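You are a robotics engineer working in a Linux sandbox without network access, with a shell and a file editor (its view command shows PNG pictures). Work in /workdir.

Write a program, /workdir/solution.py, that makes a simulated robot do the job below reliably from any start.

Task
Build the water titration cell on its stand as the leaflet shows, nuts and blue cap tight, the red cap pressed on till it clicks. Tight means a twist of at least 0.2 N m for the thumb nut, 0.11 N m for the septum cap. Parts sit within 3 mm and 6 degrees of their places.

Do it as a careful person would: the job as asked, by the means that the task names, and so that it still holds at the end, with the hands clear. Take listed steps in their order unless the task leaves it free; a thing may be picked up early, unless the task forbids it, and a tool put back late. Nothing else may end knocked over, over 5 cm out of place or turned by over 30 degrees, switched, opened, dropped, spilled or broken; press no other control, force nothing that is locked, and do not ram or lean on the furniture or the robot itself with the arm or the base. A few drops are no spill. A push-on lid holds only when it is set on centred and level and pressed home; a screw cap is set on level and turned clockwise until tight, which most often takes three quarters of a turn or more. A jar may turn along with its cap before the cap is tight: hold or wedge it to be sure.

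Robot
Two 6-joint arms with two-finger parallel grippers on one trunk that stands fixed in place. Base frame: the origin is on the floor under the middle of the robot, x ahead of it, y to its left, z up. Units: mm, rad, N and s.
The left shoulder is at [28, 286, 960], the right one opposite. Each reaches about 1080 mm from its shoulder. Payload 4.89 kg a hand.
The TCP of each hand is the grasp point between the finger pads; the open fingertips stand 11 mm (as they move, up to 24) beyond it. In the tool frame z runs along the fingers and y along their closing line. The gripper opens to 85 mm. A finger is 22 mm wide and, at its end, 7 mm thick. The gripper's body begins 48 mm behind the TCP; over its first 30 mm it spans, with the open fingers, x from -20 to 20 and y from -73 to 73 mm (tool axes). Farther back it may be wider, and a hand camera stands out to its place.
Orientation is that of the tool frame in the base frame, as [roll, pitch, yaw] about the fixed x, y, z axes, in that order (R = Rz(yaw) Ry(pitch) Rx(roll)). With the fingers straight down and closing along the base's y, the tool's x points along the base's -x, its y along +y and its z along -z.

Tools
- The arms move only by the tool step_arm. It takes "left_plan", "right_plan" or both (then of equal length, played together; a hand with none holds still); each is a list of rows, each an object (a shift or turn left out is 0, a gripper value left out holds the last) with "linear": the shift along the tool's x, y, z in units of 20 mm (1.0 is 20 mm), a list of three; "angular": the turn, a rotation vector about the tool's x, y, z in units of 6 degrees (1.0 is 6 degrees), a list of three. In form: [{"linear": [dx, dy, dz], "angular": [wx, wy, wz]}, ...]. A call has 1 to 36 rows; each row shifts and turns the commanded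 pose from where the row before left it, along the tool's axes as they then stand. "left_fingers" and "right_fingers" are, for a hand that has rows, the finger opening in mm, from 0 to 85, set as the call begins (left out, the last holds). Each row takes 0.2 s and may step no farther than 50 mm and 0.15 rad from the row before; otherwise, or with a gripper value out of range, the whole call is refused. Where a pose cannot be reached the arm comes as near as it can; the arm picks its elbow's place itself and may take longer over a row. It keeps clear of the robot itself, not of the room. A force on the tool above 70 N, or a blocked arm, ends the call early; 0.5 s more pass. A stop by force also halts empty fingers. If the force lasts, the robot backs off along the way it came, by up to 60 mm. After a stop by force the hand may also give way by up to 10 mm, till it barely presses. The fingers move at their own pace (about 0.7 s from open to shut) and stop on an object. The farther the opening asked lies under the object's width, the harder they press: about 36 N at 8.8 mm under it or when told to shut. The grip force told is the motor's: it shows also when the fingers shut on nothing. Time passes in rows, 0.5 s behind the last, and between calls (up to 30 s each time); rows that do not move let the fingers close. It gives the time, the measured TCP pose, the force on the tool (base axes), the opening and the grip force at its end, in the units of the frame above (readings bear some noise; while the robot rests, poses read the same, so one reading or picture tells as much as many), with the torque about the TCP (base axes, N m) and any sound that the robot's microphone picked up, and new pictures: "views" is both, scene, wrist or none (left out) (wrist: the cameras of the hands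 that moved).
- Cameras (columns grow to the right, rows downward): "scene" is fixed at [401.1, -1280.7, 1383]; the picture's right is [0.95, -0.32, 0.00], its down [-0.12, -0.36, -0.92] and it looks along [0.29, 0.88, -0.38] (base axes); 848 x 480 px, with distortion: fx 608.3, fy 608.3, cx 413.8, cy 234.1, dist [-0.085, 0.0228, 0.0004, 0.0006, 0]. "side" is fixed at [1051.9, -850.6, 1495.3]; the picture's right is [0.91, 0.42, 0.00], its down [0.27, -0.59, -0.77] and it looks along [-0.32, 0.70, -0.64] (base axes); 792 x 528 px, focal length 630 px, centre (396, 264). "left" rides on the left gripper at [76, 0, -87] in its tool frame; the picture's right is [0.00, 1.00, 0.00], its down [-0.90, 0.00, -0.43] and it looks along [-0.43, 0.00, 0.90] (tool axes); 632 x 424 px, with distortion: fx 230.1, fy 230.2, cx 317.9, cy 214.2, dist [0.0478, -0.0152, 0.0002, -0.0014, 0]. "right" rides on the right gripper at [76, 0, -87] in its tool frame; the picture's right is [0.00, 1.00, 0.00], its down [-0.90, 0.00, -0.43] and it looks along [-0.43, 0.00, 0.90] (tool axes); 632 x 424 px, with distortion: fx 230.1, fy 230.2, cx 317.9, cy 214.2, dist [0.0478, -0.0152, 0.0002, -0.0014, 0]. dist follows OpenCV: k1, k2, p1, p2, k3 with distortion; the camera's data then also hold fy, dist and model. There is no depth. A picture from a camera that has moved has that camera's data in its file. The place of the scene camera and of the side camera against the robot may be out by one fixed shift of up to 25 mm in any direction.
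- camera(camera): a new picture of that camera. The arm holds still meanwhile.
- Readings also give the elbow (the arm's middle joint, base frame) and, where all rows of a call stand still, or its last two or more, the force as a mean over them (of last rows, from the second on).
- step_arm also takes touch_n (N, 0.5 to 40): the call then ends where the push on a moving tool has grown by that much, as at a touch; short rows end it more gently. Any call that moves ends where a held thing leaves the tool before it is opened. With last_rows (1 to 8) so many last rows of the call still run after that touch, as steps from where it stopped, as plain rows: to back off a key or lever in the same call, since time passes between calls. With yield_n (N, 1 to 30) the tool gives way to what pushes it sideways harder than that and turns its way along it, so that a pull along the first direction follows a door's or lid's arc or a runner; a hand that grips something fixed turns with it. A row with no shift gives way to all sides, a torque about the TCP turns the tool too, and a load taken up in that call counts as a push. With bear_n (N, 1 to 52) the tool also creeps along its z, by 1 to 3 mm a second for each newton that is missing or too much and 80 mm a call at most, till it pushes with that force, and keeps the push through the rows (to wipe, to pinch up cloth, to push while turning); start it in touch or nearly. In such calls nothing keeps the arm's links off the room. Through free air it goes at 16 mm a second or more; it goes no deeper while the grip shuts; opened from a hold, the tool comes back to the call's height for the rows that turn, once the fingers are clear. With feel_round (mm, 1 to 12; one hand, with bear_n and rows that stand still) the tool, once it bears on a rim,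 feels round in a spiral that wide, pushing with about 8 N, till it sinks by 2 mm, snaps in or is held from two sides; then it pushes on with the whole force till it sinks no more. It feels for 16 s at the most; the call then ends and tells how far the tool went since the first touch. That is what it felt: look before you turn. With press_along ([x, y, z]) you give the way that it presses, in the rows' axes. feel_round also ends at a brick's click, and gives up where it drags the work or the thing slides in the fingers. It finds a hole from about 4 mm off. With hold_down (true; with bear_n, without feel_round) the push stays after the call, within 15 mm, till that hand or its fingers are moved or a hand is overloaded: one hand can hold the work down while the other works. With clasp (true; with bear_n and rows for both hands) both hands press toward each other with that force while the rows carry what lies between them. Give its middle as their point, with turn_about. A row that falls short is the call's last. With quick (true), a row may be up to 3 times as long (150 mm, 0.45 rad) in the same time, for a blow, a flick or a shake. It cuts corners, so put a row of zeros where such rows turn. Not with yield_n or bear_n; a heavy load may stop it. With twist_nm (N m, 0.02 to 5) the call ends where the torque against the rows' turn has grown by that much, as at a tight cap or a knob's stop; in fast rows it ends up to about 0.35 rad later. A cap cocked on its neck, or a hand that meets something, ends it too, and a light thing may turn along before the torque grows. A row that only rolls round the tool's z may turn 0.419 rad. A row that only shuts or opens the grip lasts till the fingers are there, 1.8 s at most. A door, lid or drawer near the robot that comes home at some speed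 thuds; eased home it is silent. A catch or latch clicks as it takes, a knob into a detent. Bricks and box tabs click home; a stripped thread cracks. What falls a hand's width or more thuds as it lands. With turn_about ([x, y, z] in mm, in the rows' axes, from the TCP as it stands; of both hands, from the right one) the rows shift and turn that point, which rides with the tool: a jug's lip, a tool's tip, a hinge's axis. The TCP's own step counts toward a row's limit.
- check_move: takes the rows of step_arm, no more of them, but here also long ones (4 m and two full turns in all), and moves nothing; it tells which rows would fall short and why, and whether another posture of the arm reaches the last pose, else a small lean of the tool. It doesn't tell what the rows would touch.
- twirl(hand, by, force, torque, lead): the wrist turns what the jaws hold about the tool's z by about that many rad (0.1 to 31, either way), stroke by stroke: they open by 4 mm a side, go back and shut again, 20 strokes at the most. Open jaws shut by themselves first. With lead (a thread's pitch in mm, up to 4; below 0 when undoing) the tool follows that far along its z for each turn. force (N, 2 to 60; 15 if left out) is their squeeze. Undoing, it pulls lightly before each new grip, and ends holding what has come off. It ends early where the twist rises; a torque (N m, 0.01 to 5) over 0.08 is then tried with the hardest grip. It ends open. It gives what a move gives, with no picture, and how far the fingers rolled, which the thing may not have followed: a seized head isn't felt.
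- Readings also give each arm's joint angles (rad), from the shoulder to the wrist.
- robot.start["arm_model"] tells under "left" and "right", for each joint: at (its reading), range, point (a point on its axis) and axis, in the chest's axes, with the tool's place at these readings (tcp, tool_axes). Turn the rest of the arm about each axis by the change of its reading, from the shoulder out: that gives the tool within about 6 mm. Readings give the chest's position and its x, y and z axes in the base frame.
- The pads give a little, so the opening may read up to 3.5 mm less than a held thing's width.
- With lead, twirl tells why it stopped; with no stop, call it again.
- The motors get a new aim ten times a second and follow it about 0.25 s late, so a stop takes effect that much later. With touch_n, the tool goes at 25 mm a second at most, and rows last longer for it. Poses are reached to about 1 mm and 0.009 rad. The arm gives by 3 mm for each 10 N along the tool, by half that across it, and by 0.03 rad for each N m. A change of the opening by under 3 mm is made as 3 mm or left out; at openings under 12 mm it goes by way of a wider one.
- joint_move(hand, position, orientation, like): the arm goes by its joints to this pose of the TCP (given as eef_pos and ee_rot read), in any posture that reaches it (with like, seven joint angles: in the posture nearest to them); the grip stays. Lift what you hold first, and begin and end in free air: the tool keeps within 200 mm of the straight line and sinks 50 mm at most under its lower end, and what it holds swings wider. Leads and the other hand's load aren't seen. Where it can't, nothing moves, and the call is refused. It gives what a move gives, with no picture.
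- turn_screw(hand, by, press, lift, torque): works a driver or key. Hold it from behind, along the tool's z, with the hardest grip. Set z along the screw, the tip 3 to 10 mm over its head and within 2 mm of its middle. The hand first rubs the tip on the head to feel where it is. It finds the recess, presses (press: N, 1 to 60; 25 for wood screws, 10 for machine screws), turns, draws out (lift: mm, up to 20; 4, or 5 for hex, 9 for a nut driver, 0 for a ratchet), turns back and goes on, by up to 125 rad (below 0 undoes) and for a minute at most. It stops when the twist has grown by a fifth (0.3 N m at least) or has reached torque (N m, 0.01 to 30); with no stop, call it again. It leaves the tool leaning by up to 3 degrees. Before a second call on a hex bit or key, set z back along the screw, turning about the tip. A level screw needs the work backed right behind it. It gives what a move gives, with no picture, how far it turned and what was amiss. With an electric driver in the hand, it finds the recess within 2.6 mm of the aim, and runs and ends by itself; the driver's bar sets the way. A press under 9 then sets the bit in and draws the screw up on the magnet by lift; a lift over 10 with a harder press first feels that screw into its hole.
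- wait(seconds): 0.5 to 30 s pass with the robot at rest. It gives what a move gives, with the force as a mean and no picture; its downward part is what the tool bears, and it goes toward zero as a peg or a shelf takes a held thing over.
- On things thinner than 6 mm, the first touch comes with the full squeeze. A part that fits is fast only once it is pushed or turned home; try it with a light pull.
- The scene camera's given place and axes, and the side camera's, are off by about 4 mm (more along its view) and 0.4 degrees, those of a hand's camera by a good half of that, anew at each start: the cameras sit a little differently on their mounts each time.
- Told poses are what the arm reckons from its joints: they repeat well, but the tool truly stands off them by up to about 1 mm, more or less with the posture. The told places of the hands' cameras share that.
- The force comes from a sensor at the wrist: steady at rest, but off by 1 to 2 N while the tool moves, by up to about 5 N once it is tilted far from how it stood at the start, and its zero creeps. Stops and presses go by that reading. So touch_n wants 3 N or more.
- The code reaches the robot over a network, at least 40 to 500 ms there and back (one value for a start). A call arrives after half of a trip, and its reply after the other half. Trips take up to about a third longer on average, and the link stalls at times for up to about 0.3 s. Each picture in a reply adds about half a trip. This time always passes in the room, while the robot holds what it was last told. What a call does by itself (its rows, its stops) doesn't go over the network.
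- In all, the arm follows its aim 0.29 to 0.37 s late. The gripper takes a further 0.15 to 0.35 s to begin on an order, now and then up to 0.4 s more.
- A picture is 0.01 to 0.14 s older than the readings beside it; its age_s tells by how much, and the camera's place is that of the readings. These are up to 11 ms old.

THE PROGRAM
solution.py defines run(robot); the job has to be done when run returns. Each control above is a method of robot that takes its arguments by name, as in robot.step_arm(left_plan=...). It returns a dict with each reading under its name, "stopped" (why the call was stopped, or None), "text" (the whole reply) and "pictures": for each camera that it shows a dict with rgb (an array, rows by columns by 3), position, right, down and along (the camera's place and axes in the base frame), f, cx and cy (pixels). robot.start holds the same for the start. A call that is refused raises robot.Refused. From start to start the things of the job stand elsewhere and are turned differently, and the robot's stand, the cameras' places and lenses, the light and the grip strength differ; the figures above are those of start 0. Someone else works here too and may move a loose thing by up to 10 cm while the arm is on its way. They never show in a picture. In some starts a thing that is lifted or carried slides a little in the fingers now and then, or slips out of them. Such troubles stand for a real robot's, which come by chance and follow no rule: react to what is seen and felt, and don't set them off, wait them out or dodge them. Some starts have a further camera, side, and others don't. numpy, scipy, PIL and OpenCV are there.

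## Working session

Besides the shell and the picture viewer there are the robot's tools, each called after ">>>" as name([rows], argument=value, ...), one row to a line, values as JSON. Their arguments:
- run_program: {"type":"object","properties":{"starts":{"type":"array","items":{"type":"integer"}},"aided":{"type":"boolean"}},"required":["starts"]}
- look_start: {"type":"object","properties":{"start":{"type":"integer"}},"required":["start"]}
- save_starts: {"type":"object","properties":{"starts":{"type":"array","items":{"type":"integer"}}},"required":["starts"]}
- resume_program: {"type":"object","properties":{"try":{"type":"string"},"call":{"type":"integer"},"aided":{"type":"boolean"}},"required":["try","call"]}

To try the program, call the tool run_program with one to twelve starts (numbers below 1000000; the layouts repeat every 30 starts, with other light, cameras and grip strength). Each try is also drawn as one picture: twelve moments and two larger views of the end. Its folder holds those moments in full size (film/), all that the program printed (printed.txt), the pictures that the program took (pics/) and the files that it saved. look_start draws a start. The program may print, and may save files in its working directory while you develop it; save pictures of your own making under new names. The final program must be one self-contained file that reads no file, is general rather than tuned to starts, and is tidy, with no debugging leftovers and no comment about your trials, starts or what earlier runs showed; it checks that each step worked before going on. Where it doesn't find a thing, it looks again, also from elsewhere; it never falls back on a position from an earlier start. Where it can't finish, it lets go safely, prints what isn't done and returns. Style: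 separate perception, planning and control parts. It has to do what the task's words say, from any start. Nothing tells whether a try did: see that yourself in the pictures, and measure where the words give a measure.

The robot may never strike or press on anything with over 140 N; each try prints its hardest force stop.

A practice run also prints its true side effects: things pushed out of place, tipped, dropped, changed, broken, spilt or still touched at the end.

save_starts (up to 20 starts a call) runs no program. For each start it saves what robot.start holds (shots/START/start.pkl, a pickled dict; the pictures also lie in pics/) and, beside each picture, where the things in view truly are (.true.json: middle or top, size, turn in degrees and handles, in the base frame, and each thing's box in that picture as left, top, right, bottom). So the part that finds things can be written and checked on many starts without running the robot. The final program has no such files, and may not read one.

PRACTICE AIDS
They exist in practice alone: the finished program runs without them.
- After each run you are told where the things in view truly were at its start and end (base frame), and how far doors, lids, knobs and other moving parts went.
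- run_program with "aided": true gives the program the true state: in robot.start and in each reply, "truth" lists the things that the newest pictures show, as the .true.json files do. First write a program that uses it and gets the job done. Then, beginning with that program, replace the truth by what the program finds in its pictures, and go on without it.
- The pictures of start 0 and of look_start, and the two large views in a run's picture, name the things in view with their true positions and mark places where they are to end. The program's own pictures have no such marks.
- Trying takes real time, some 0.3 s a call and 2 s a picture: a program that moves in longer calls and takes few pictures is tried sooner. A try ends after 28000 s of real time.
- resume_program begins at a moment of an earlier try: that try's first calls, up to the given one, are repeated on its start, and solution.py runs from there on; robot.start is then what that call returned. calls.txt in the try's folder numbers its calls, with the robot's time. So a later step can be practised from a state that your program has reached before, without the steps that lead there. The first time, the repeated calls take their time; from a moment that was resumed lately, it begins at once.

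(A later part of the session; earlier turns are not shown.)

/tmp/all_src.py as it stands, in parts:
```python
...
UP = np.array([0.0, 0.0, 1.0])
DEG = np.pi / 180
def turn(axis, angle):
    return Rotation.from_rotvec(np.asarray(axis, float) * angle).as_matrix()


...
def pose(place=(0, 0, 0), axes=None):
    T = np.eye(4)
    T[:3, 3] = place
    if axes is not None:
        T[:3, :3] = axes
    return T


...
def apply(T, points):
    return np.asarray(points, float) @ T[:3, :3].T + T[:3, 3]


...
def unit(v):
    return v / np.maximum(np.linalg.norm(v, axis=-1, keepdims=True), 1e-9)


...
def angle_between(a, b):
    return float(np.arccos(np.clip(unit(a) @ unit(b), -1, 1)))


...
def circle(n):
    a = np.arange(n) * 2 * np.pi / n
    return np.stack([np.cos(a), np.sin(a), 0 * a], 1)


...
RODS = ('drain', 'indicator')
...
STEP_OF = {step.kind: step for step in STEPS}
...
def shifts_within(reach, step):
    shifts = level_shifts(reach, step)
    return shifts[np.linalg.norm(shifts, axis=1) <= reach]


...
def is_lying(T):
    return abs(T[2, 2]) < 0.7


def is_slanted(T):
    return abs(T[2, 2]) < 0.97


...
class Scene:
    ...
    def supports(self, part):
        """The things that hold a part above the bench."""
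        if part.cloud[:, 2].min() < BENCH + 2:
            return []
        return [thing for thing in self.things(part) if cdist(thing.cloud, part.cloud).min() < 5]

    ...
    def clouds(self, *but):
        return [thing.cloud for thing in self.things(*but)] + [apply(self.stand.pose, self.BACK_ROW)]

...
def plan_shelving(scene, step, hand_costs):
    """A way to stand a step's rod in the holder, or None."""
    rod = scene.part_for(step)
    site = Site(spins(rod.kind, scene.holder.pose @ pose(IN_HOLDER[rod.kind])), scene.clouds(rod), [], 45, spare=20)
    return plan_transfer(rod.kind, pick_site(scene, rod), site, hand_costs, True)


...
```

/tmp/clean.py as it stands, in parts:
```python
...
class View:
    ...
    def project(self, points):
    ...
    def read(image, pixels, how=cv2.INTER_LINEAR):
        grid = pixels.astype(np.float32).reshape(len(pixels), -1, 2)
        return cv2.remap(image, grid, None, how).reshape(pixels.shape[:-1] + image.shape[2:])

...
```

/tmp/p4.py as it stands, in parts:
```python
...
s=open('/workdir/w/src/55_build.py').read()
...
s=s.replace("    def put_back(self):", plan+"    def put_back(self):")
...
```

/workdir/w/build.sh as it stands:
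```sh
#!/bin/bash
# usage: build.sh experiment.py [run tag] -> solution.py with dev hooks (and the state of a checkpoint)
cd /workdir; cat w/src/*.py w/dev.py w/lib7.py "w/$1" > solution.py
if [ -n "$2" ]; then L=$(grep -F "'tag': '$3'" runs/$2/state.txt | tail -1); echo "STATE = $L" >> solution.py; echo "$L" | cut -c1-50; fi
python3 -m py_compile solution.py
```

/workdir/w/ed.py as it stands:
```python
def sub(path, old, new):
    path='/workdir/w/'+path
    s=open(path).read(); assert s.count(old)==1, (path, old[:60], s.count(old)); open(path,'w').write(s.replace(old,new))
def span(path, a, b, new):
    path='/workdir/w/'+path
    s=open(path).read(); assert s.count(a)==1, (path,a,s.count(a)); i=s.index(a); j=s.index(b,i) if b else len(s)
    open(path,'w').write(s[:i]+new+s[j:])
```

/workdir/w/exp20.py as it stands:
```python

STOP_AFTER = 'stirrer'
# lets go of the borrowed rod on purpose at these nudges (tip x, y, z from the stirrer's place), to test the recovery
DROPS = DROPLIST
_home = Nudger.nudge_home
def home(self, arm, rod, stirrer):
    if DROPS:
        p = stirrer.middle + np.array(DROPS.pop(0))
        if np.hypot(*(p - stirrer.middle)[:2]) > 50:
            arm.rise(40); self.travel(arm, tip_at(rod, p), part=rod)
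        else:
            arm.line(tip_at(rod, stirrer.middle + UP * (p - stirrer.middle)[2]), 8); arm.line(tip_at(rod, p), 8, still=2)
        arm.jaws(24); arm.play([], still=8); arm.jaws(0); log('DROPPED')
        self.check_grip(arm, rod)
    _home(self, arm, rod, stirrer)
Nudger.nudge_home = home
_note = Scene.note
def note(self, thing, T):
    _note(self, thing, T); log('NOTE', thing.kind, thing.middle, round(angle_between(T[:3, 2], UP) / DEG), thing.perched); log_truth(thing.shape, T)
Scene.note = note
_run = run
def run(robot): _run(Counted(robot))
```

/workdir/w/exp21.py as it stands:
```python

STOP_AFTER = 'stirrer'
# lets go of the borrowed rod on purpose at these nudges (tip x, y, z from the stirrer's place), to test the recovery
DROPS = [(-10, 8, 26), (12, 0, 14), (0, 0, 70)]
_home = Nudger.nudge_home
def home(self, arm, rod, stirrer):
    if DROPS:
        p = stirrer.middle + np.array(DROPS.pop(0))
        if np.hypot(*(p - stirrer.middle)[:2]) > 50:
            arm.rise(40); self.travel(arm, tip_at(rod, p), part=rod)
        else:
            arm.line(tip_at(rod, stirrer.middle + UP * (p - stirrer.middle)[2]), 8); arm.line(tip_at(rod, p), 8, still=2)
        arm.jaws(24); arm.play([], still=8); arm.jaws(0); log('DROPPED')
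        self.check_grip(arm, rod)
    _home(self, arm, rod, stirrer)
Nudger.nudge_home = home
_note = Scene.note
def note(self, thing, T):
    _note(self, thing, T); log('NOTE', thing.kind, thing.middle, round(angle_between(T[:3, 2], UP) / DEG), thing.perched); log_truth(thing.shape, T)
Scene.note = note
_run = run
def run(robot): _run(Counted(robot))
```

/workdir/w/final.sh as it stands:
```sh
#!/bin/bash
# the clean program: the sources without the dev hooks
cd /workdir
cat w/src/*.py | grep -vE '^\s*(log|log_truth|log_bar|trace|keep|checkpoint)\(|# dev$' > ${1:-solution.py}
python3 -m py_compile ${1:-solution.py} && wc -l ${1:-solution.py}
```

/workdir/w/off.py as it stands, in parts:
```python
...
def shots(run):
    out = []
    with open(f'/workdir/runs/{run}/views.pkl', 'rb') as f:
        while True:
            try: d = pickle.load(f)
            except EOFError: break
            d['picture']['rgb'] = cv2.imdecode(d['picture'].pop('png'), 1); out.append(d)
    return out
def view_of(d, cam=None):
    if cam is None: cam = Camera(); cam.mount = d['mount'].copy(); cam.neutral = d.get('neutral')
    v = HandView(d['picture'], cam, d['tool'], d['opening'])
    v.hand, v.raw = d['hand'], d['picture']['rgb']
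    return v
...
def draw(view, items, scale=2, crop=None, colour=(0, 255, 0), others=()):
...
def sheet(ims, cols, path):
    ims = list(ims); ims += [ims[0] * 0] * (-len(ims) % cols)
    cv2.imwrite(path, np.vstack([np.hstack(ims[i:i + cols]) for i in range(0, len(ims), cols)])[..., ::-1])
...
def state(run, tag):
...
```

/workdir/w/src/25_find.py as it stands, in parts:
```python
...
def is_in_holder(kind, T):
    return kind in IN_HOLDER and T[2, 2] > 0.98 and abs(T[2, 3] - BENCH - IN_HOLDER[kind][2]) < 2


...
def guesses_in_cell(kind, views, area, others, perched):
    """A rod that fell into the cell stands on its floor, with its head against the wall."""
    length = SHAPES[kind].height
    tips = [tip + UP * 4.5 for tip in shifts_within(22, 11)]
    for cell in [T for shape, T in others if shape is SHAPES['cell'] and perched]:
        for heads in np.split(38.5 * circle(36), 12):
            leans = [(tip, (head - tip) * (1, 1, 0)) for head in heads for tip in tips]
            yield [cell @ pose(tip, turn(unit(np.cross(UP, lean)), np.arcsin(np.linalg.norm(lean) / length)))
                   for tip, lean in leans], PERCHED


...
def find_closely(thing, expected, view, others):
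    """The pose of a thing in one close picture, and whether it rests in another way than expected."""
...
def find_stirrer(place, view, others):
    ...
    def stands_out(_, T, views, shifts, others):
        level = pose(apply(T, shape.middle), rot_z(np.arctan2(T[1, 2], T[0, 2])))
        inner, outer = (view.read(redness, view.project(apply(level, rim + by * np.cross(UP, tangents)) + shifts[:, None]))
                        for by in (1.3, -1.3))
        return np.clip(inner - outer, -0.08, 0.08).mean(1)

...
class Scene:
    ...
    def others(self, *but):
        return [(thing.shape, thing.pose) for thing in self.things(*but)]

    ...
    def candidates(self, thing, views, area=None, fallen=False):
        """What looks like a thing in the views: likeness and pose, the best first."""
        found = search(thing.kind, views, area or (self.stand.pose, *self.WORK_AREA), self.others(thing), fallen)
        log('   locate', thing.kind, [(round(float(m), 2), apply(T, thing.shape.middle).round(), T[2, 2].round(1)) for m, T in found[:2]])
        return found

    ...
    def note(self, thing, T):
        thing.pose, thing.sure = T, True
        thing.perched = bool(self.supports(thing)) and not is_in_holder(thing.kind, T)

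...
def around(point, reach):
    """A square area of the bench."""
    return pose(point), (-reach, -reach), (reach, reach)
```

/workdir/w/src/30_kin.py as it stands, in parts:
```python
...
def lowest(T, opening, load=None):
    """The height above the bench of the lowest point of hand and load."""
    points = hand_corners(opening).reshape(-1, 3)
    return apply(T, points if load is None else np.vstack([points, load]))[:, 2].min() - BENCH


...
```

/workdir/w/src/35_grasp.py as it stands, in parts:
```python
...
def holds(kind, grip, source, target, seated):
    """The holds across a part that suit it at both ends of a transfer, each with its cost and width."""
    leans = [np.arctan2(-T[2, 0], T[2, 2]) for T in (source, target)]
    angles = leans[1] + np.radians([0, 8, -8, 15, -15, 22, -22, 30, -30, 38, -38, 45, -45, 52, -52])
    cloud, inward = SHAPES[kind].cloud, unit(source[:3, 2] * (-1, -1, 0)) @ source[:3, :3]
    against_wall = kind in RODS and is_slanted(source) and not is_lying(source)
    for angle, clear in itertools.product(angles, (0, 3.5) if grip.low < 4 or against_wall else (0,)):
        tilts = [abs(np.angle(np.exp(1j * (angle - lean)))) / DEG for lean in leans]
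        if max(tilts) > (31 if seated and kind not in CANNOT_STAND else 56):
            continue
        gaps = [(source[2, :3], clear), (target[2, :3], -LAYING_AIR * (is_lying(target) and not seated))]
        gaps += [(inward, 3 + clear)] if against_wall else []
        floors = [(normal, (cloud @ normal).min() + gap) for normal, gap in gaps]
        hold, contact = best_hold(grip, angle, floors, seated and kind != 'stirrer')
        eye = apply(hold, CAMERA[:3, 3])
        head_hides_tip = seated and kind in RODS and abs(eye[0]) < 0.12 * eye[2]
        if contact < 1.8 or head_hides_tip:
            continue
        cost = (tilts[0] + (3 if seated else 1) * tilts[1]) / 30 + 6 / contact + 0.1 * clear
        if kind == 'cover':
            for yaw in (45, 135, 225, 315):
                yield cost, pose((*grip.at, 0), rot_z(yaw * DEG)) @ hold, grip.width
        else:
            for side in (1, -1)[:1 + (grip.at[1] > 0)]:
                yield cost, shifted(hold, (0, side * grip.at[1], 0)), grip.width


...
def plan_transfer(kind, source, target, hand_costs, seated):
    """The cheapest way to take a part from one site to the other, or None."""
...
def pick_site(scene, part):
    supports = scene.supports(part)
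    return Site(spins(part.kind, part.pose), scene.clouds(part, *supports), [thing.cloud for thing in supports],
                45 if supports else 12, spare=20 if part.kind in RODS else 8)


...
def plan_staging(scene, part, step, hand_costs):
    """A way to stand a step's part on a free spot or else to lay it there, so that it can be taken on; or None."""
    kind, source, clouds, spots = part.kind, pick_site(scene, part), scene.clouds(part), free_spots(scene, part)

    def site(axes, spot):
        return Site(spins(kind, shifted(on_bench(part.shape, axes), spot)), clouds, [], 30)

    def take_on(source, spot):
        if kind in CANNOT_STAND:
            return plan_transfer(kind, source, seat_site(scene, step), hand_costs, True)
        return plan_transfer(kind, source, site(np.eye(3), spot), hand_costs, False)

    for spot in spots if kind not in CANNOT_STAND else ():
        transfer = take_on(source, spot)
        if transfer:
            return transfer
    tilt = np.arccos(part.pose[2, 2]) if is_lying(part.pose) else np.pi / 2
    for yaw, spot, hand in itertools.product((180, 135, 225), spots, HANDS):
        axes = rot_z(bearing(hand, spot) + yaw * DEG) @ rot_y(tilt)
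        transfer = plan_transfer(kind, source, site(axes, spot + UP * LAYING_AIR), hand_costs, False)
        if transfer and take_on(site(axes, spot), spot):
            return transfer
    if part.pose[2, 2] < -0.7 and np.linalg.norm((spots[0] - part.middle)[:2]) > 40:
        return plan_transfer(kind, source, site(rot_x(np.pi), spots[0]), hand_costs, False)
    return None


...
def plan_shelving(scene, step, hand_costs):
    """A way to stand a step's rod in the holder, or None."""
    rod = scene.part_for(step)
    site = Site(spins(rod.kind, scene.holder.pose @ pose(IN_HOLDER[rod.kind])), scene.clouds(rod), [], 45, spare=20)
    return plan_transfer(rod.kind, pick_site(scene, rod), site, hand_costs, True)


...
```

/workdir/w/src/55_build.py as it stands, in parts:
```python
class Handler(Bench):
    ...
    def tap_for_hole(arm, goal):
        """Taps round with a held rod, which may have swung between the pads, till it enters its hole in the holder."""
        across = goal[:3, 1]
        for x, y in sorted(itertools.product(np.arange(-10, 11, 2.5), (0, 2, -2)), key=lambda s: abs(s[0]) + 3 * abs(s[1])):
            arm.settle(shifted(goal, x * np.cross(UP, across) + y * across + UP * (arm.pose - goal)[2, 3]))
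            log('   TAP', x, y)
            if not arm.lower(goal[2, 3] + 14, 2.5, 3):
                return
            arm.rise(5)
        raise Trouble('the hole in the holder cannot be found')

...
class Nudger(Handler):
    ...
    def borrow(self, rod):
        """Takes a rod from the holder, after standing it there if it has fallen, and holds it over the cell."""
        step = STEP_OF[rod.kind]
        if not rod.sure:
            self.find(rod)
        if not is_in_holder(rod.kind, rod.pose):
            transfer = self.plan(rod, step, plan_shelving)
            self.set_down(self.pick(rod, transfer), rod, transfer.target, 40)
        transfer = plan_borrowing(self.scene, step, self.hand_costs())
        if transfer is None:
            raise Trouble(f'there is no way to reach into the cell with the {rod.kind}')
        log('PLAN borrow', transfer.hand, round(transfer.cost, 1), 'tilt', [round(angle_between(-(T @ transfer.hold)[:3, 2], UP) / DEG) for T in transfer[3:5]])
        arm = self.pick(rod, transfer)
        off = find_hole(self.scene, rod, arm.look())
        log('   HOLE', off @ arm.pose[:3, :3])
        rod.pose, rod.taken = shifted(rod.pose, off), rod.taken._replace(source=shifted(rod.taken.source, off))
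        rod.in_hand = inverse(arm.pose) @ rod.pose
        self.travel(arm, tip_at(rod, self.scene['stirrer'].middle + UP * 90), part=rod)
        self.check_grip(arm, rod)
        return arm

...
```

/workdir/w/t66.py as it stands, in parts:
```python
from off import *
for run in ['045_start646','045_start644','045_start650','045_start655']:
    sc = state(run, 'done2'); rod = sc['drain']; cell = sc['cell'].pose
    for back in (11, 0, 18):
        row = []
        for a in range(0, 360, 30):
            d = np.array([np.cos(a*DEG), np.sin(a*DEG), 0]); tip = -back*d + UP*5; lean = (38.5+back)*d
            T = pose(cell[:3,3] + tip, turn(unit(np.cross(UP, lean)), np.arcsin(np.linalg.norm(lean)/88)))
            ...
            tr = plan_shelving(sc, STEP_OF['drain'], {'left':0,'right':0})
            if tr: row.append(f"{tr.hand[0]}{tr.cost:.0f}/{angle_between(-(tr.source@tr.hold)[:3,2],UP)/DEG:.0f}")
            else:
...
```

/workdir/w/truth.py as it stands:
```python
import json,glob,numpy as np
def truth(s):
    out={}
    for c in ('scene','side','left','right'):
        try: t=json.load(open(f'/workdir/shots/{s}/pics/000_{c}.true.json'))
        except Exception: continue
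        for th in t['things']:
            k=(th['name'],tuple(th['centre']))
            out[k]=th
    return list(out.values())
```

View /workdir/w/a.png

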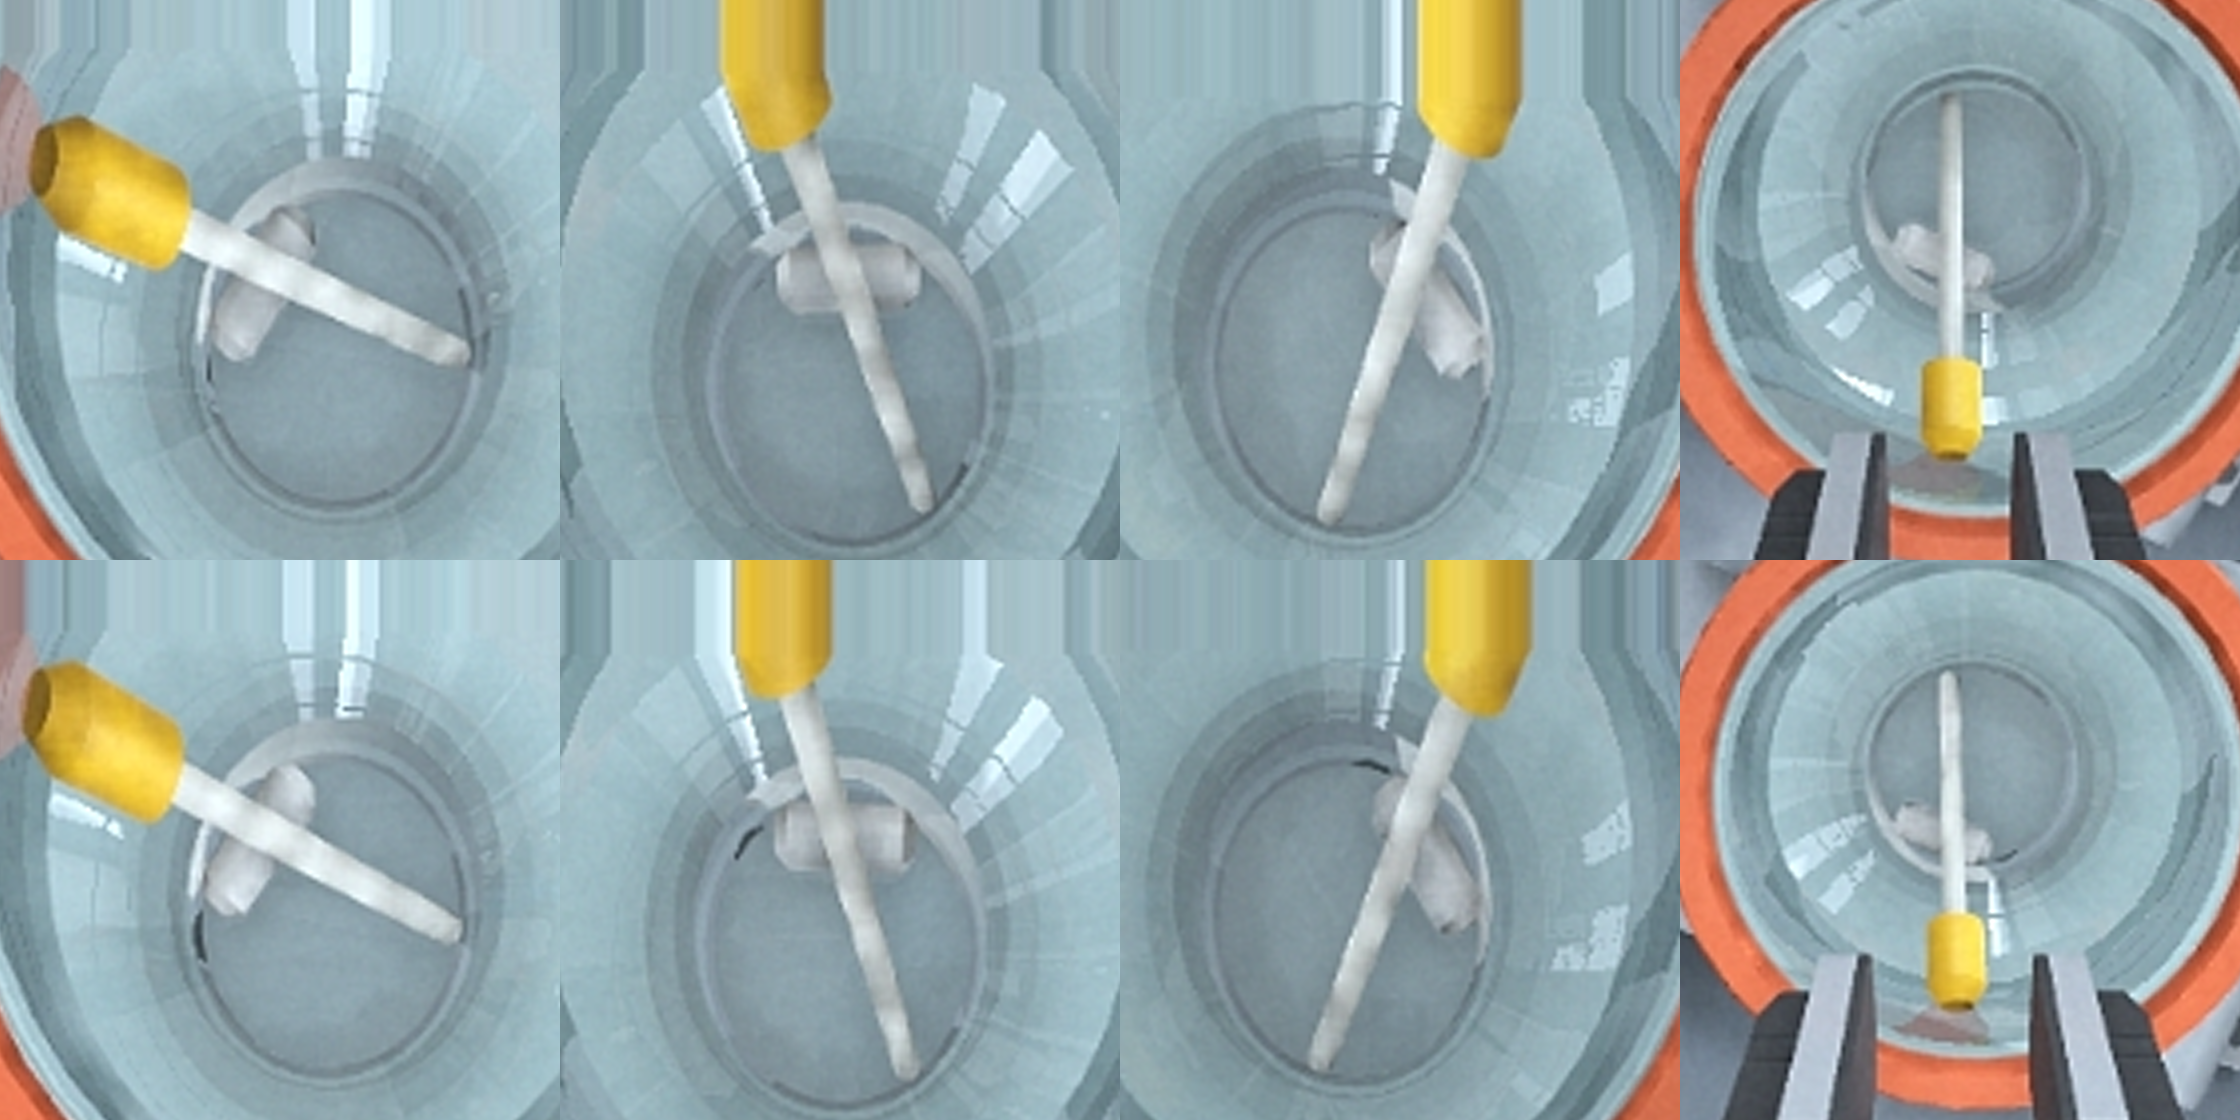

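```bash
cd /workdir/w && python3 - <<'E'
from ed import *
sub('src/25_find.py', "tips = [tip + UP * 4.5 for tip in shifts_within(22, 11)]", "tips = np.vstack([shifts_within(12, 11), 22 * circle(12)]) + UP * 6")
sub('src/25_find.py', "np.split(38.5 * circle(36), 12)", "np.split(42 * circle(36), 12)")
E
cat > t67.py <<'E'
from off import *
S = {d['n']: d for d in shots('048_start646')}
sc = state('045_start646', 'done2'); rod = sc['drain']; rod.pose = None
def show(tag, T, truth):
    print('  ', tag, 'mid err', (apply(T, rod.shape.middle) - truth).round(1), 'tilt', round(angle_between(T[:3,2],UP)/DEG), 'head', apply(T, UP*79).round(1), 'tip', T[:3,3].round(1))
ims=[]
for ns, close, truth in (((3,4,5,6,7,8), 9, (734,26,806)), ((12,13,14,15,16,17), 18, (710,22,801)), ((19,20,21,22,23,24), 52, (709,21,801)), ((46,47,48,49,50,51), 52, (709,21,801))):
    vs = [view_of(S[n]) for n in ns]; t0=time.time()
    f = sc.candidates(rod, vs, around(np.array(truth, float), 74), True)
    print(time.time()-t0)
    for m, T in f[:2]: show(round(m,2), T, truth)
    sc.note(rod, f[0][1]); v = view_of(S[close])
    T, other = find_closely(rod, rod.pose, v, sc.others(rod)); show('close', T, truth)
    ims += [draw(v, [(rod.shape, P)], 4, (np.array(truth, float), 70)) for P in (rod.pose, T)]
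    rod.pose = None
sheet(ims, 4, 'a.png')
E
python3 t67.py
```

```text
   locate drain [(0.56, array([738.,  27., 808.]), np.float64(0.9)), (0.38, array([752.,  26., 788.]), np.float64(1.0))]
6.5816051959991455
   0.56 mid err [3.9 0.9 1.5] tilt 30 head [755.2  26.1 837.9] tip [716.2  28.  769.3]
   0.38 mid err [ 17.7   0.3 -18. ] tilt 0 head [751.7  26.1 823. ] tip [751.7  26.5 744. ]
   close mid err [ 4.  -0.9  0.6] tilt 30 head [755.5  25.8 836.9] tip [716.   24.1 768.5]
   locate drain [(0.64, array([711.,  22., 805.]), np.float64(0.7)), (0.53, array([711.,  22., 805.]), np.float64(0.6))]
4.831525087356567
   0.64 mid err [1.2 0.2 4.1] tilt 47 head [688.   11.4 829. ] tip [740.4  35.6 775.1]
   0.53 mid err [ 0.6 -0.2  3.6] tilt 51 head [686.1  10.3 826.9] tip [741.4  36.1 776.7]
   rival -0.34 [ 1.8 55. ]
   close mid err [2.  1.5 3.1] tilt 48 head [688.4  12.4 827.4] tip [741.6  37.4 774.7]
   locate drain [(0.59, array([712.,  22., 805.]), np.float64(0.7)), (0.36, array([689.,  12., 788.]), np.float64(1.0))]
5.373158931732178
   0.59 mid err [3.1 0.7 3.6] tilt 46 head [688.7  12.3 828.8] tip [741.5  33.6 774.1]
   0.36 mid err [-20.4  -8.9 -13. ] tilt 0 head [688.6  11.9 823. ] tip [688.4  12.3 744. ]
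   rival -0.38 [ 1.6 52.2]
   close mid err [1.8 1.4 2.8] tilt 49 head [686.2  12.4 826.6] tip [741.8  35.  775.2]
   locate drain [(0.57, array([712.,  22., 804.]), np.float64(0.7)), (0.54, array([710.,  20., 803.]), np.float64(0.6))]
5.7887139320373535
   0.57 mid err [3.1 0.7 3. ] tilt 48 head [688.2  12.  827.7] tip [742.2  34.  774.4]
   0.54 mid err [ 0.8 -0.5  1.8] tilt 50 head [685.3  10.  825.4] tip [740.7  33.6 774.3]
   rival -0.38 [ 1.8 52.6]
   close mid err [2.1 1.5 1.8] tilt 49 head [686.6  12.5 825.8] tip [741.8  35.1 774. ]
```

```bash
cd /workdir/w && python3 - <<'E'
from ed import *
sub('src/35_grasp.py', '''scene.clouds(rod), [], 45, spare=20)
    return plan_transfer(rod.kind, pick_site(scene, rod), site, hand_costs, True)''', '''scene.clouds(rod), [], 45, spare=20)
    return plan_transfer(rod.kind, pick_site(scene, rod), site, hand_costs, False)''')
E
sed -i 's/(11, 0, 18)/(11, 0, 22)/; s/38.5+back/42+back/; s/UP\*5; lean/UP*6; lean/' t66.py
sed -i 's|f"{tr.hand\[0\]}{tr.cost:.0f}/|f"{tr.hand[0]}{tr.cost:.0f}/{lowest(tr.source@tr.hold,12)+740-apply(T,UP*79)[2]:.0f}/|' t66.py; python3 t66.py;  ./build.sh exp21.py 045_start646 done2
```

```text
Still running in the background as job /tmp/bash_jobs.1000/ccbeddce897e (pid 17363).
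```

```bash
cat /tmp/bash_jobs.1000/ccbeddce897e/stdout /tmp/bash_jobs.1000/ccbeddce897e/stderr; kill -- -$(cat /tmp/bash_jobs.1000/ccbeddce897e/pid); cd /workdir/w; cat > t66.py <<'E'
from off import *
for run in ['045_start646','045_start655']:
    sc = state(run, 'done2'); rod = sc['drain']; cell = sc['cell'].pose
    for back in (0, 11, 22):
        row = []
        for a in range(0, 360, 90):
            d = np.array([np.cos(a*DEG), np.sin(a*DEG), 0]); tip = -back*d + UP*6; lean = (42+back)*d
            T = pose(cell[:3,3] + tip, turn(unit(np.cross(UP, lean)), np.arcsin(np.linalg.norm(lean)/88)))
            sc.note(rod, T); t0=time.time()
            tr = plan_shelving(sc, STEP_OF['drain'], {'left':0,'right':0})
            row.append((f"{tr.hand[0]}{tr.cost:.0f}/{lowest(tr.source@tr.hold,12)+740-apply(T,UP*79)[2]:.0f}/{angle_between(-(tr.source@tr.hold)[:3,2],UP)/DEG:.0f}" if tr else '--') + f' {time.time()-t0:.0f}s')
        print(run, back, round(angle_between(T[:3,2],UP)/DEG), [t.kind for t in sc.supports(rod)], row, flush=True)
E
timeout 200 python3 t66.py
```

```text
045_start646 0 29 ['cell', 'seal ring', 'stirrer'] ['r4/-9/1 0s', 'r4/-9/1 0s', 'r4/-9/1 0s', 'r4/-9/1 0s']
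045_start646 11 37 ['cell', 'seal ring', 'stirrer'] ['r4/-10/1 0s', 'r4/-10/1 0s', 'r4/-10/1 0s', 'r4/-10/1 0s']
045_start646 22 47 ['stand', 'cell', 'stirrer'] ['-- 0s', '-- 0s', '-- 0s', '-- 0s']
045_start655 0 29 ['stand', 'cell', 'seal ring', 'stirrer'] ['r5/-14/23 1s', 'r6/-14/23 1s', 'r6/-14/23 1s', 'r5/-14/23 1s']
045_start655 11 37 ['stand', 'cell', 'seal ring', 'stirrer'] ['r5/-10/8 0s', 'r5/-10/8 1s', 'r6/-10/8 0s', 'r5/-10/8 1s']
045_start655 22 47 ['stand', 'cell', 'stirrer'] ['-- 0s', '-- 0s', '-- 0s', '-- 0s']
```

```bash
cd /workdir/w && python3 - <<'E'
from ed import *
sub('src/35_grasp.py', "against_wall = kind in RODS and is_slanted(source) and not is_lying(source)", "against_wall = kind in RODS and is_slanted(source) and source[2, 2] > 0.5")
sub('src/35_grasp.py', "if is_lying(part.pose) else np.pi / 2", "if is_lying(part.pose) and not part.perched else np.pi / 2")
E
timeout 300 python3 t66.py; ./build.sh exp21.py 045_start646 done2
```

```text
045_start646 0 29 ['cell', 'seal ring', 'stirrer'] ['r4/-9/1 0s', 'r4/-9/1 0s', 'r4/-9/1 0s', 'r4/-9/1 0s']
045_start646 11 37 ['cell', 'seal ring', 'stirrer'] ['r4/-10/1 0s', 'r4/-10/1 0s', 'r4/-10/1 0s', 'r4/-10/1 0s']
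045_start646 22 47 ['stand', 'cell', 'stirrer'] ['r6/-13/5 0s', 'r6/-13/5 0s', 'r6/-13/5 0s', 'r6/-13/5 0s']
045_start655 0 29 ['stand', 'cell', 'seal ring', 'stirrer'] ['r5/-14/23 1s', 'r6/-14/23 1s', 'r6/-14/23 1s', 'r5/-14/23 1s']
045_start655 11 37 ['stand', 'cell', 'seal ring', 'stirrer'] ['r5/-10/8 0s', 'r5/-10/8 1s', 'r6/-10/8 0s', 'r5/-10/8 1s']
045_start655 22 47 ['stand', 'cell', 'stirrer'] ['r7/-13/5 0s', 'r6/-13/5 1s', 'r6/-13/5 1s', 'r6/-13/5 1s']
{'tag': 'done2', 'call': 81, 'things': [{'kind': '
```

>>> resume_program(try="045_start646", call=81, aided=true)

```text
start 646: the program ran to its end; ended at 805 s after 237 calls; force stops 0; side effects: none; picture: runs/049_start646/film.png
truly, at the start (base frame, mm): titration cell middle [845.0, 133.0, 780.0], turned -167.0 degrees; cell stirrer middle [518.0, 86.0, 745.0], turned -121.0 degrees; seal ring middle [774.0, 302.0, 744.0], turned 172.0 degrees; cell cover middle [595.0, 301.0, 752.0], turned -101.0 degrees; septum middle [720.0, -255.0, 771.0], turned -84.0 degrees; electrode bush middle [672.0, -325.0, 752.0], turned -127.0 degrees; bored stopper middle [870.0, -107.0, 751.0], turned 142.0 degrees; indicator electrode middle [766.0, -227.0, 794.0], turned -84.0 degrees; drain tube middle [769.0, -274.0, 788.0], turned -84.0 degrees; generator electrode middle [839.0, -216.0, 783.0], turned -56.0 degrees; drying tube middle [532.0, -41.0, 775.0], turned -56.0 degrees; thumb nut middle [841.0, -2.0, 747.0], turned -9.0 degrees; thumb nut middle [517.0, -173.0, 747.0], turned 89.0 degrees; septum cap middle [550.0, -110.0, 750.0], turned 102.0 degrees; drying tube cap middle [851.0, -62.0, 746.0], turned 116.0 degrees; electrode holder middle [739.0, -207.0, 755.0],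 turned -84.0 degrees
truly, at the end (base frame, mm): titration cell middle [720.0, 20.0, 806.0], turned 176.0 degrees; cell stirrer middle [719.0, 20.0, 775.0], turned 88.0 degrees; seal ring middle [720.0, 20.0, 846.0], turned 141.0 degrees; cell cover middle [595.0, 301.0, 752.0], turned -101.0 degrees; septum middle [720.0, -255.0, 771.0], turned -84.0 degrees; electrode bush middle [672.0, -325.0, 752.0], turned -127.0 degrees; bored stopper middle [870.0, -107.0, 751.0], turned 142.0 degrees; indicator electrode middle [765.0, -227.0, 794.0], turned -84.0 degrees; drain tube middle [772.0, -274.0, 788.0], turned 156.0 degrees; generator electrode middle [839.0, -216.0, 783.0], turned -56.0 degrees; drying tube middle [532.0, -41.0, 775.0], turned -56.0 degrees; thumb nut middle [841.0, -2.0, 747.0], turned -9.0 degrees; thumb nut middle [517.0, -173.0, 747.0], turned 89.0 degrees; septum cap middle [550.0, -110.0, 750.0], turned 102.0 degrees; drying tube cap middle [851.0, -62.0, 746.0], turned 116.0 degrees
Trying again, as the drain is not in the jaws.
Trying again, as the drain is not in the jaws.
Trying again, as the drain is not in the jaws.
Trying again, as the drain is not in the jaws.
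Not done: cover, nut, nut, septum, blue cap, stopper, bush, drain, indicator, generator, drying tube, red cap.
```

```bash
cd /workdir && grep -E "DROPPED|NOTE|TRUE|PLAN|STAGE|TROUBLE|TAP|BAR|seen|HOLE" runs/049_start646/log.txt | cut -c1-150
```

```text
PLAN borrow right 4.4 tilt [3, 0]
   seen drain [-0.19 -0.65  0.  ] 0.48
   HOLE [ 1.84  0.33 -0.09]
DROPPED
TROUBLE the drain is not in the jaws
NOTE drain [726.57  14.36 798.22] 48 True
   TRUE drain [-0.6 -0.4  2.8] tilt 48
PLAN drain left 5.7 tilt [4, 52] hold [-19.39   0.    83.15] 22
   seen drain [-0.85  0.53 -0.8 ] 0.66
   TAP 0.0 0
PLAN borrow right 4.3 tilt [0, 0]
   seen drain [0.61 0.23 0.  ] 0.31
   HOLE [ 0.06 -0.31  0.  ]
DROPPED
TROUBLE the drain is not in the jaws
NOTE drain [711.12  16.04 807.11] 44 True
   TRUE drain [-0.1 -0.  -6.1] tilt 47
PLAN drain left 6.1 tilt [8, 52] hold [-19.39   0.    82.15] 22
   seen drain [-1.2  -0.41  5.44] 0.71
TROUBLE the drain is not in the jaws
TROUBLE in recovering
NOTE drain [712.01  16.43 805.87] 45 True
   TRUE drain [-1.  -0.4 -4.9] tilt 47
PLAN drain left 5.7 tilt [0, 45] hold [-15.39   0.    82.39] 22
   seen drain [ 0.4  -1.08  0.98] 0.66
   TAP 0.0 0
PLAN borrow right 4.3 tilt [0, 0]
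   seen drain [-0.93 -0.67 -0.  ] 0.49
   HOLE [1.06 0.82 0.02]
DROPPED
TROUBLE the drain is not in the jaws
NOTE drain [733.09  21.85 807.43] 37 True
   TRUE drain [-0.1  0.1 -2.4] tilt 40
PLAN drain left 5.4 tilt [8, 45] hold [-19.39   0.    84.89] 22
   seen drain [ 0.21 -1.26  1.06] 0.68
   TAP 0.0 0
PLAN borrow right 4.3 tilt [0, 0]
   seen drain [-1.04 -0.09 -0.01] 0.45
   HOLE [ 1.09 -0.03 -0.  ]
BAR a -1.0 b -17.7 skew 0.5 m 0.26 gap None | true [-18.5   1. ] -1.9 err [-0.8 -0.3] 1.4 cell [-0.5  0. ] rod [-1.2  0.2 -0.2]
BAR a -1.1 b -4.1 skew 1.0 m 0.41 gap None | true [-5.5  1. ] -2.0 err [-1.3 -0.6] 1.0 cell [-0.5 -0. ] rod [-1.1  0.2 -0.2]
BAR a -0.2 b 2.1 skew 1.0 m 0.56 gap [-1.7 -1. ] | true [1.5 0.1] -3.0 err [-0.5 -0.3] 2.0 cell [-0.5  0.1] rod [-1.6 -0.1  0.2]
BAR a -0.5 b -0.0 skew 2.0 m 0.46 gap [-0.4 -0.2] | true [-1.5  0.2] -2.0 err [-1.5 -0.5] 0.0 cell [-0.5  0.2] rod [-1.7 -0.3  0.1]
   TAP 0.0 0
```

```bash
cd /workdir/w && sed 's/DROPLIST/[(-150,-30,10),(-130,-150,0)]/' exp20.py > exp21.py; ./build.sh exp21.py 045_start650 done2
```

```text
{'tag': 'done2', 'call': 128, 'things': [{'kind': 
```

>>> resume_program(try="045_start650", call=128, aided=true)

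```text
start 650: the program ran to its end; ended at 872 s after 295 calls; force stops 0; side effects: none; picture: runs/050_start650/film.png
truly, at the start (base frame, mm): titration cell middle [831.0, 270.0, 780.0], turned -80.0 degrees; cell stirrer middle [603.0, 33.0, 745.0], turned -171.0 degrees; seal ring middle [838.0, 492.0, 744.0], turned 172.0 degrees; cell cover middle [583.0, 286.0, 752.0], turned 72.0 degrees; septum middle [795.0, -233.0, 771.0], turned -82.0 degrees; electrode bush middle [540.0, -127.0, 752.0], turned 58.0 degrees; bored stopper middle [910.0, 62.0, 751.0], turned -7.0 degrees; indicator electrode middle [840.0, -203.0, 794.0], turned -82.0 degrees; drain tube middle [845.0, -249.0, 788.0], turned -82.0 degrees; generator electrode middle [916.0, 173.0, 783.0], turned 57.0 degrees; drying tube middle [623.0, -8.0, 751.0], turned 15.0 degrees; thumb nut middle [676.0, 8.0, 747.0], turned -154.0 degrees; thumb nut middle [917.0, -114.0, 747.0], turned -145.0 degrees; septum cap middle [673.0, -150.0, 750.0], turned 59.0 degrees; drying tube cap middle [658.0, -338.0, 746.0], turned 61.0 degrees; electrode holder middle [813.0, -184.0, 755.0], turned -82.0 degrees
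truly, at the end (base frame, mm): titration cell middle [770.0, 70.0, 806.0], turned -90.0 degrees; cell stirrer middle [770.0, 69.0, 775.0], turned 91.0 degrees; seal ring middle [770.0, 70.0, 846.0], turned 147.0 degrees; cell cover middle [583.0, 286.0, 752.0], turned 72.0 degrees; septum middle [795.0, -233.0, 771.0], turned -82.0 degrees; electrode bush middle [540.0, -127.0, 752.0], turned 58.0 degrees; bored stopper middle [910.0, 62.0, 751.0], turned -7.0 degrees; indicator electrode middle [840.0, -203.0, 794.0], turned -82.0 degrees; drain tube middle [846.0, -249.0, 788.0], turned -25.0 degrees; generator electrode middle [916.0, 173.0, 783.0], turned 57.0 degrees; drying tube middle [591.0, 101.0, 775.0], turned 86.0 degrees; thumb nut middle [676.0, 8.0, 747.0], turned -154.0 degrees; thumb nut middle [917.0, -114.0, 747.0], turned -145.0 degrees; septum cap middle [673.0, -150.0, 750.0], turned 59.0 degrees; drying tube cap middle [658.0, -338.0, 746.0], turned 61.0 degrees
Trying again, as the drain is not in the jaws.
Trying again, as the drain is not in the jaws.
Trying again, as the stirrer does not get to its place.
Trying again, as the drain is not where it was.
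Not done: cover, nut, nut, septum, blue cap, stopper, bush, drain, indicator, generator, drying tube, red cap.
```

```bash
cd /workdir && grep -E "DROPPED|NOTE|TRUE|PLAN|STAGE|TROUBLE|TAP|BAR|seen|HOLE" runs/050_start650/log.txt | cut -c1-150
```

```text
PLAN borrow right 5.2 tilt [9, 8]
   seen drain [-0.3   2.01  0.06] 0.45
   HOLE [-0.3  -1.92 -0.01]
DROPPED
TROUBLE the drain is not in the jaws
NOTE drain [619.22  39.81 788.  ] 0 False
   TRUE drain [-0.2  0.2 -4. ] tilt 0
PLAN borrow left 3.7 tilt [0, 0]
   seen drain [ 0.09 -0.23  0.  ] 0.46
   HOLE [-5.46 -1.47 -0.02]
DROPPED
TROUBLE the drain is not in the jaws
NOTE drain [634.92 -75.41 788.  ] 1 False
   TRUE drain [ 0.1  0.4 -4. ] tilt 0
PLAN borrow left 4.4 tilt [1, 0]
   seen drain [ 0.17 -0.09  0.  ] 0.47
   HOLE [-5.47 -1.42 -0.07]
BAR a 3.5 b -5.2 skew 14.0 m 0.20 gap None | true [-7.2 -1.8] -13.0 err [-1.3  0.3] -1.0 cell [-0.2 -0.8] rod [5.6 1.4 4.1]
BAR a 3.1 b -5.4 skew 15.5 m 0.21 gap [ 4.6 -1.2] | true [-7.2 -0.7] -13.1 err [-1.4 -0.2] -2.4 cell [-0.2  0.3] rod [8.5 0.5 3.3]
BAR a 1.8 b -5.8 skew 14.5 m 0.24 gap [ 3.4 -1. ] | true [-7.3  0.8] -14.1 err [-1.6 -0.3] -0.4 cell [-0.3  1.8] rod [9.7 0.7 3.7]
BAR a 2.7 b -5.5 skew 11.0 m 0.27 gap [ 3.8 -1.3] | true [-7.3 -0.6] -12.0 err [-1.8 -0.2] 1.0 cell [-1.3  0.4] rod [7.3 1.6 4. ]
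BAR a 2.2 b -4.4 skew 12.0 m 0.26 gap [ 4.2 -1.4] | true [-6.4 -0.3] -12.1 err [-2. -0.] 0.1 cell [-0.4  0.7] rod [9.9 1.2 3.8]
BAR a 2.2 b -4.4 skew 11.0 m 0.22 gap [ 3.3 -3.6] | true [-6.1 -0.4] -11.1 err [-1.6 -0.1] 0.1 cell [-1.1  0.6] rod [8.3 2.  3.7]
BAR a 2.2 b -3.7 skew 11.5 m 0.29 gap [ 3.2 -1.2] | true [-5.2 -0.4] -10.0 err [-1.5 -0.3] -1.5 cell [-0.2  0.6] rod [10.9  0.8  3.1]
BAR a 2.3 b -4.6 skew 8.5 m 0.26 gap [ 3.3 -1.5] | true [-6.1 -0.6] -11.0 err [-1.5 -0.3] 2.5 cell [-1.1  0.4] rod [11.   0.9  3.4]
BAR a 2.1 b -3.6 skew 9.5 m 0.28 gap [ 1.8 -0.7] | true [-4.2 -1.4] -10.0 err [-0.3  0.1] 0.5 cell [-0.2  0.6] rod [10.3  1.4  3. ]
BAR a 3.0 b -4.1 skew 11.5 m 0.21 gap [ 2.8 -1.9] | true [-5.5 -1.6] -8.9 err [-1.  0.] -2.6 cell [-0.5  0.4] rod [11.   1.3  3.3]
BAR a 3.0 b -3.4 skew 9.0 m 0.25 gap [ 2.5 -1. ] | true [-5.3 -1.6] -8.1 err [-1.7 -0. ] -0.9 cell [-0.3 -0.6] rod [11.   1.1  2.9]
BAR a 2.9 b -3.6 skew 5.5 m 0.22 gap [ 1.5 -0.9] | true [-5.3 -1.6] -6.9 err [-1.7 -0.1] 1.4 cell [-0.3  0.4] rod [11.   1.5  3.7]
BAR a 2.1 b -4.8 skew 6.5 m 0.28 gap [ 3.2 -1.4] | true [-5.2 -0.5] -5.0 err [-0.7 -0.9] -1.5 cell [-1.2  0.5] rod [11.2  1.5  3.4]
BAR a 2.0 b -3.9 skew 5.0 m 0.21 gap [ 1.  -0.5] | true [-5.4 -0.5] -5.0 err [-1.8 -0.4] 0.0 cell [-0.4  0.5] rod [10.8  1.2  2.9]
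BAR a 1.5 b -3.3 skew 6.0 m 0.23 gap [ 2.6 -1.2] | true [-4.2 -0.6] -5.0 err [-1.  -0.1] -1.0 cell [-0.2  1.4] rod [11.5  1.3  3.3]
BAR a 2.3 b -4.3 skew 7.5 m 0.26 gap [ 2.9 -1.2] | true [-5.3 -1.6] -5.0 err [-0.7  0.3] -2.5 cell [-1.3  0.4] rod [11.2  1.   2.8]
TROUBLE the stirrer does not get to its place
   TAP 0.0 0
PLAN borrow left 3.7 tilt [1, 0]
   seen drain [1.49 1.1  0.01] 0.08
TROUBLE the drain is not where it was
NOTE drain [659.41 -90.94 744.79] 87 False
   TRUE drain [ 0.6 -0.1  0.2] tilt 87
PLAN drain right 6.0 tilt [35, 52] hold [-21.39   0.    90.65] 22
   seen drain [-1.26  0.11 -0.47] 0.79
   TAP 0.0 0
PLAN borrow right 5.2 tilt [8, 8]
   seen drain [ 0.04 -0.96 -0.  ] 0.42
   HOLE [ 0.13  1.02 -0.02]
BAR a 1.7 b -4.1 skew 4.5 m 0.23 gap None | true [-4.5 -1.7] -5.0 err [-0.4  0.2] 0.5 cell [0.5 0.3] rod [-1.1 -0.6  0.1]
BAR a 2.0 b 1.9 skew -0.5 m 0.21 gap [-1.2 -0.7] | true [ 1.6 -1.8] 3.0 err [-0.2 -0.3] -2.5 cell [0.6 0.2] rod [-0.8 -1.  -0.1]
BAR a 2.0 b 0.6 skew -5.0 m 0.24 gap [-0.5 -0.2] | true [ 0.4 -1.8] 2.0 err [-0.2 -0.3] 3.0 cell [0.4 0.2] rod [-1.1 -1.6 -0. ]
BAR a 2.0 b 0.2 skew -2.0 m 0.32 gap [-0.2 -0.1] | true [ 0.5 -1.7] 1.0 err [ 0.3 -0.2] 1.0 cell [0.5 0.3] rod [-0.7 -0.7  0.5]
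BAR a 0.9 b 0.6 skew -2.5 m 0.23 gap [ 0.4 -0.5] | true [ 0.2 -0.7] 1.0 err [-0.3 -0.3] 1.5 cell [0.2 0.3] rod [-0.2 -1.4  0.1]
   TAP 0.0 0
```

```bash
cd /workdir/w && python3 - <<'E'
from ed import *
sub('src/55_build.py', "        if not is_in_holder(rod.kind, rod.pose):\n", "        if rod.perched or not self.scene.supports(rod):\n")
sub('src/55_build.py', '''        across = goal[:3, 1]
        for x, y in sorted(itertools.product(np.arange(-10, 11, 2.5), (0, 2, -2)), key=lambda s: abs(s[0]) + 3 * abs(s[1])):
''', '''        across, shifts = goal[:3, 1], itertools.product(np.arange(-10, 11, 2.5), (0, 2, -2))
        for x, y in sorted(shifts, key=lambda shift: abs(shift[0]) + 3 * abs(shift[1])):
''')
sub('src/25_find.py', '''        inner, outer = (view.read(redness, view.project(apply(level, rim + by * np.cross(UP, tangents)) + shifts[:, None]))
                        for by in (1.3, -1.3))
''', '''        outlines = (apply(level, rim + by * np.cross(UP, tangents)) + shifts[:, None] for by in (1.3, -1.3))
        inner, outer = (view.read(redness, view.project(outline)) for outline in outlines)
''')
E
./final.sh /tmp/clean.py && python3 unused.py; awk 'length>120 {print FNR": "$0}' /tmp/clean.py; cat exp11.py; mkdir -p bak/src_051 && cp src/* bak/src_051/
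```

```text
2490 /tmp/clean.py
local guesses_in_holder {'views', 'area'}
local guesses_in_cell {'views', 'area'}
def run
local edges {'eye'}
local stands_out {'others', 'views'}
undefined set()
_run = run
def run(robot): _run(Counted(robot))
```

```bash
cd /workdir/w && ./build.sh exp11.py && tail -3 ../solution.py
```

```text
_run = run
def run(robot): _run(Counted(robot))
```

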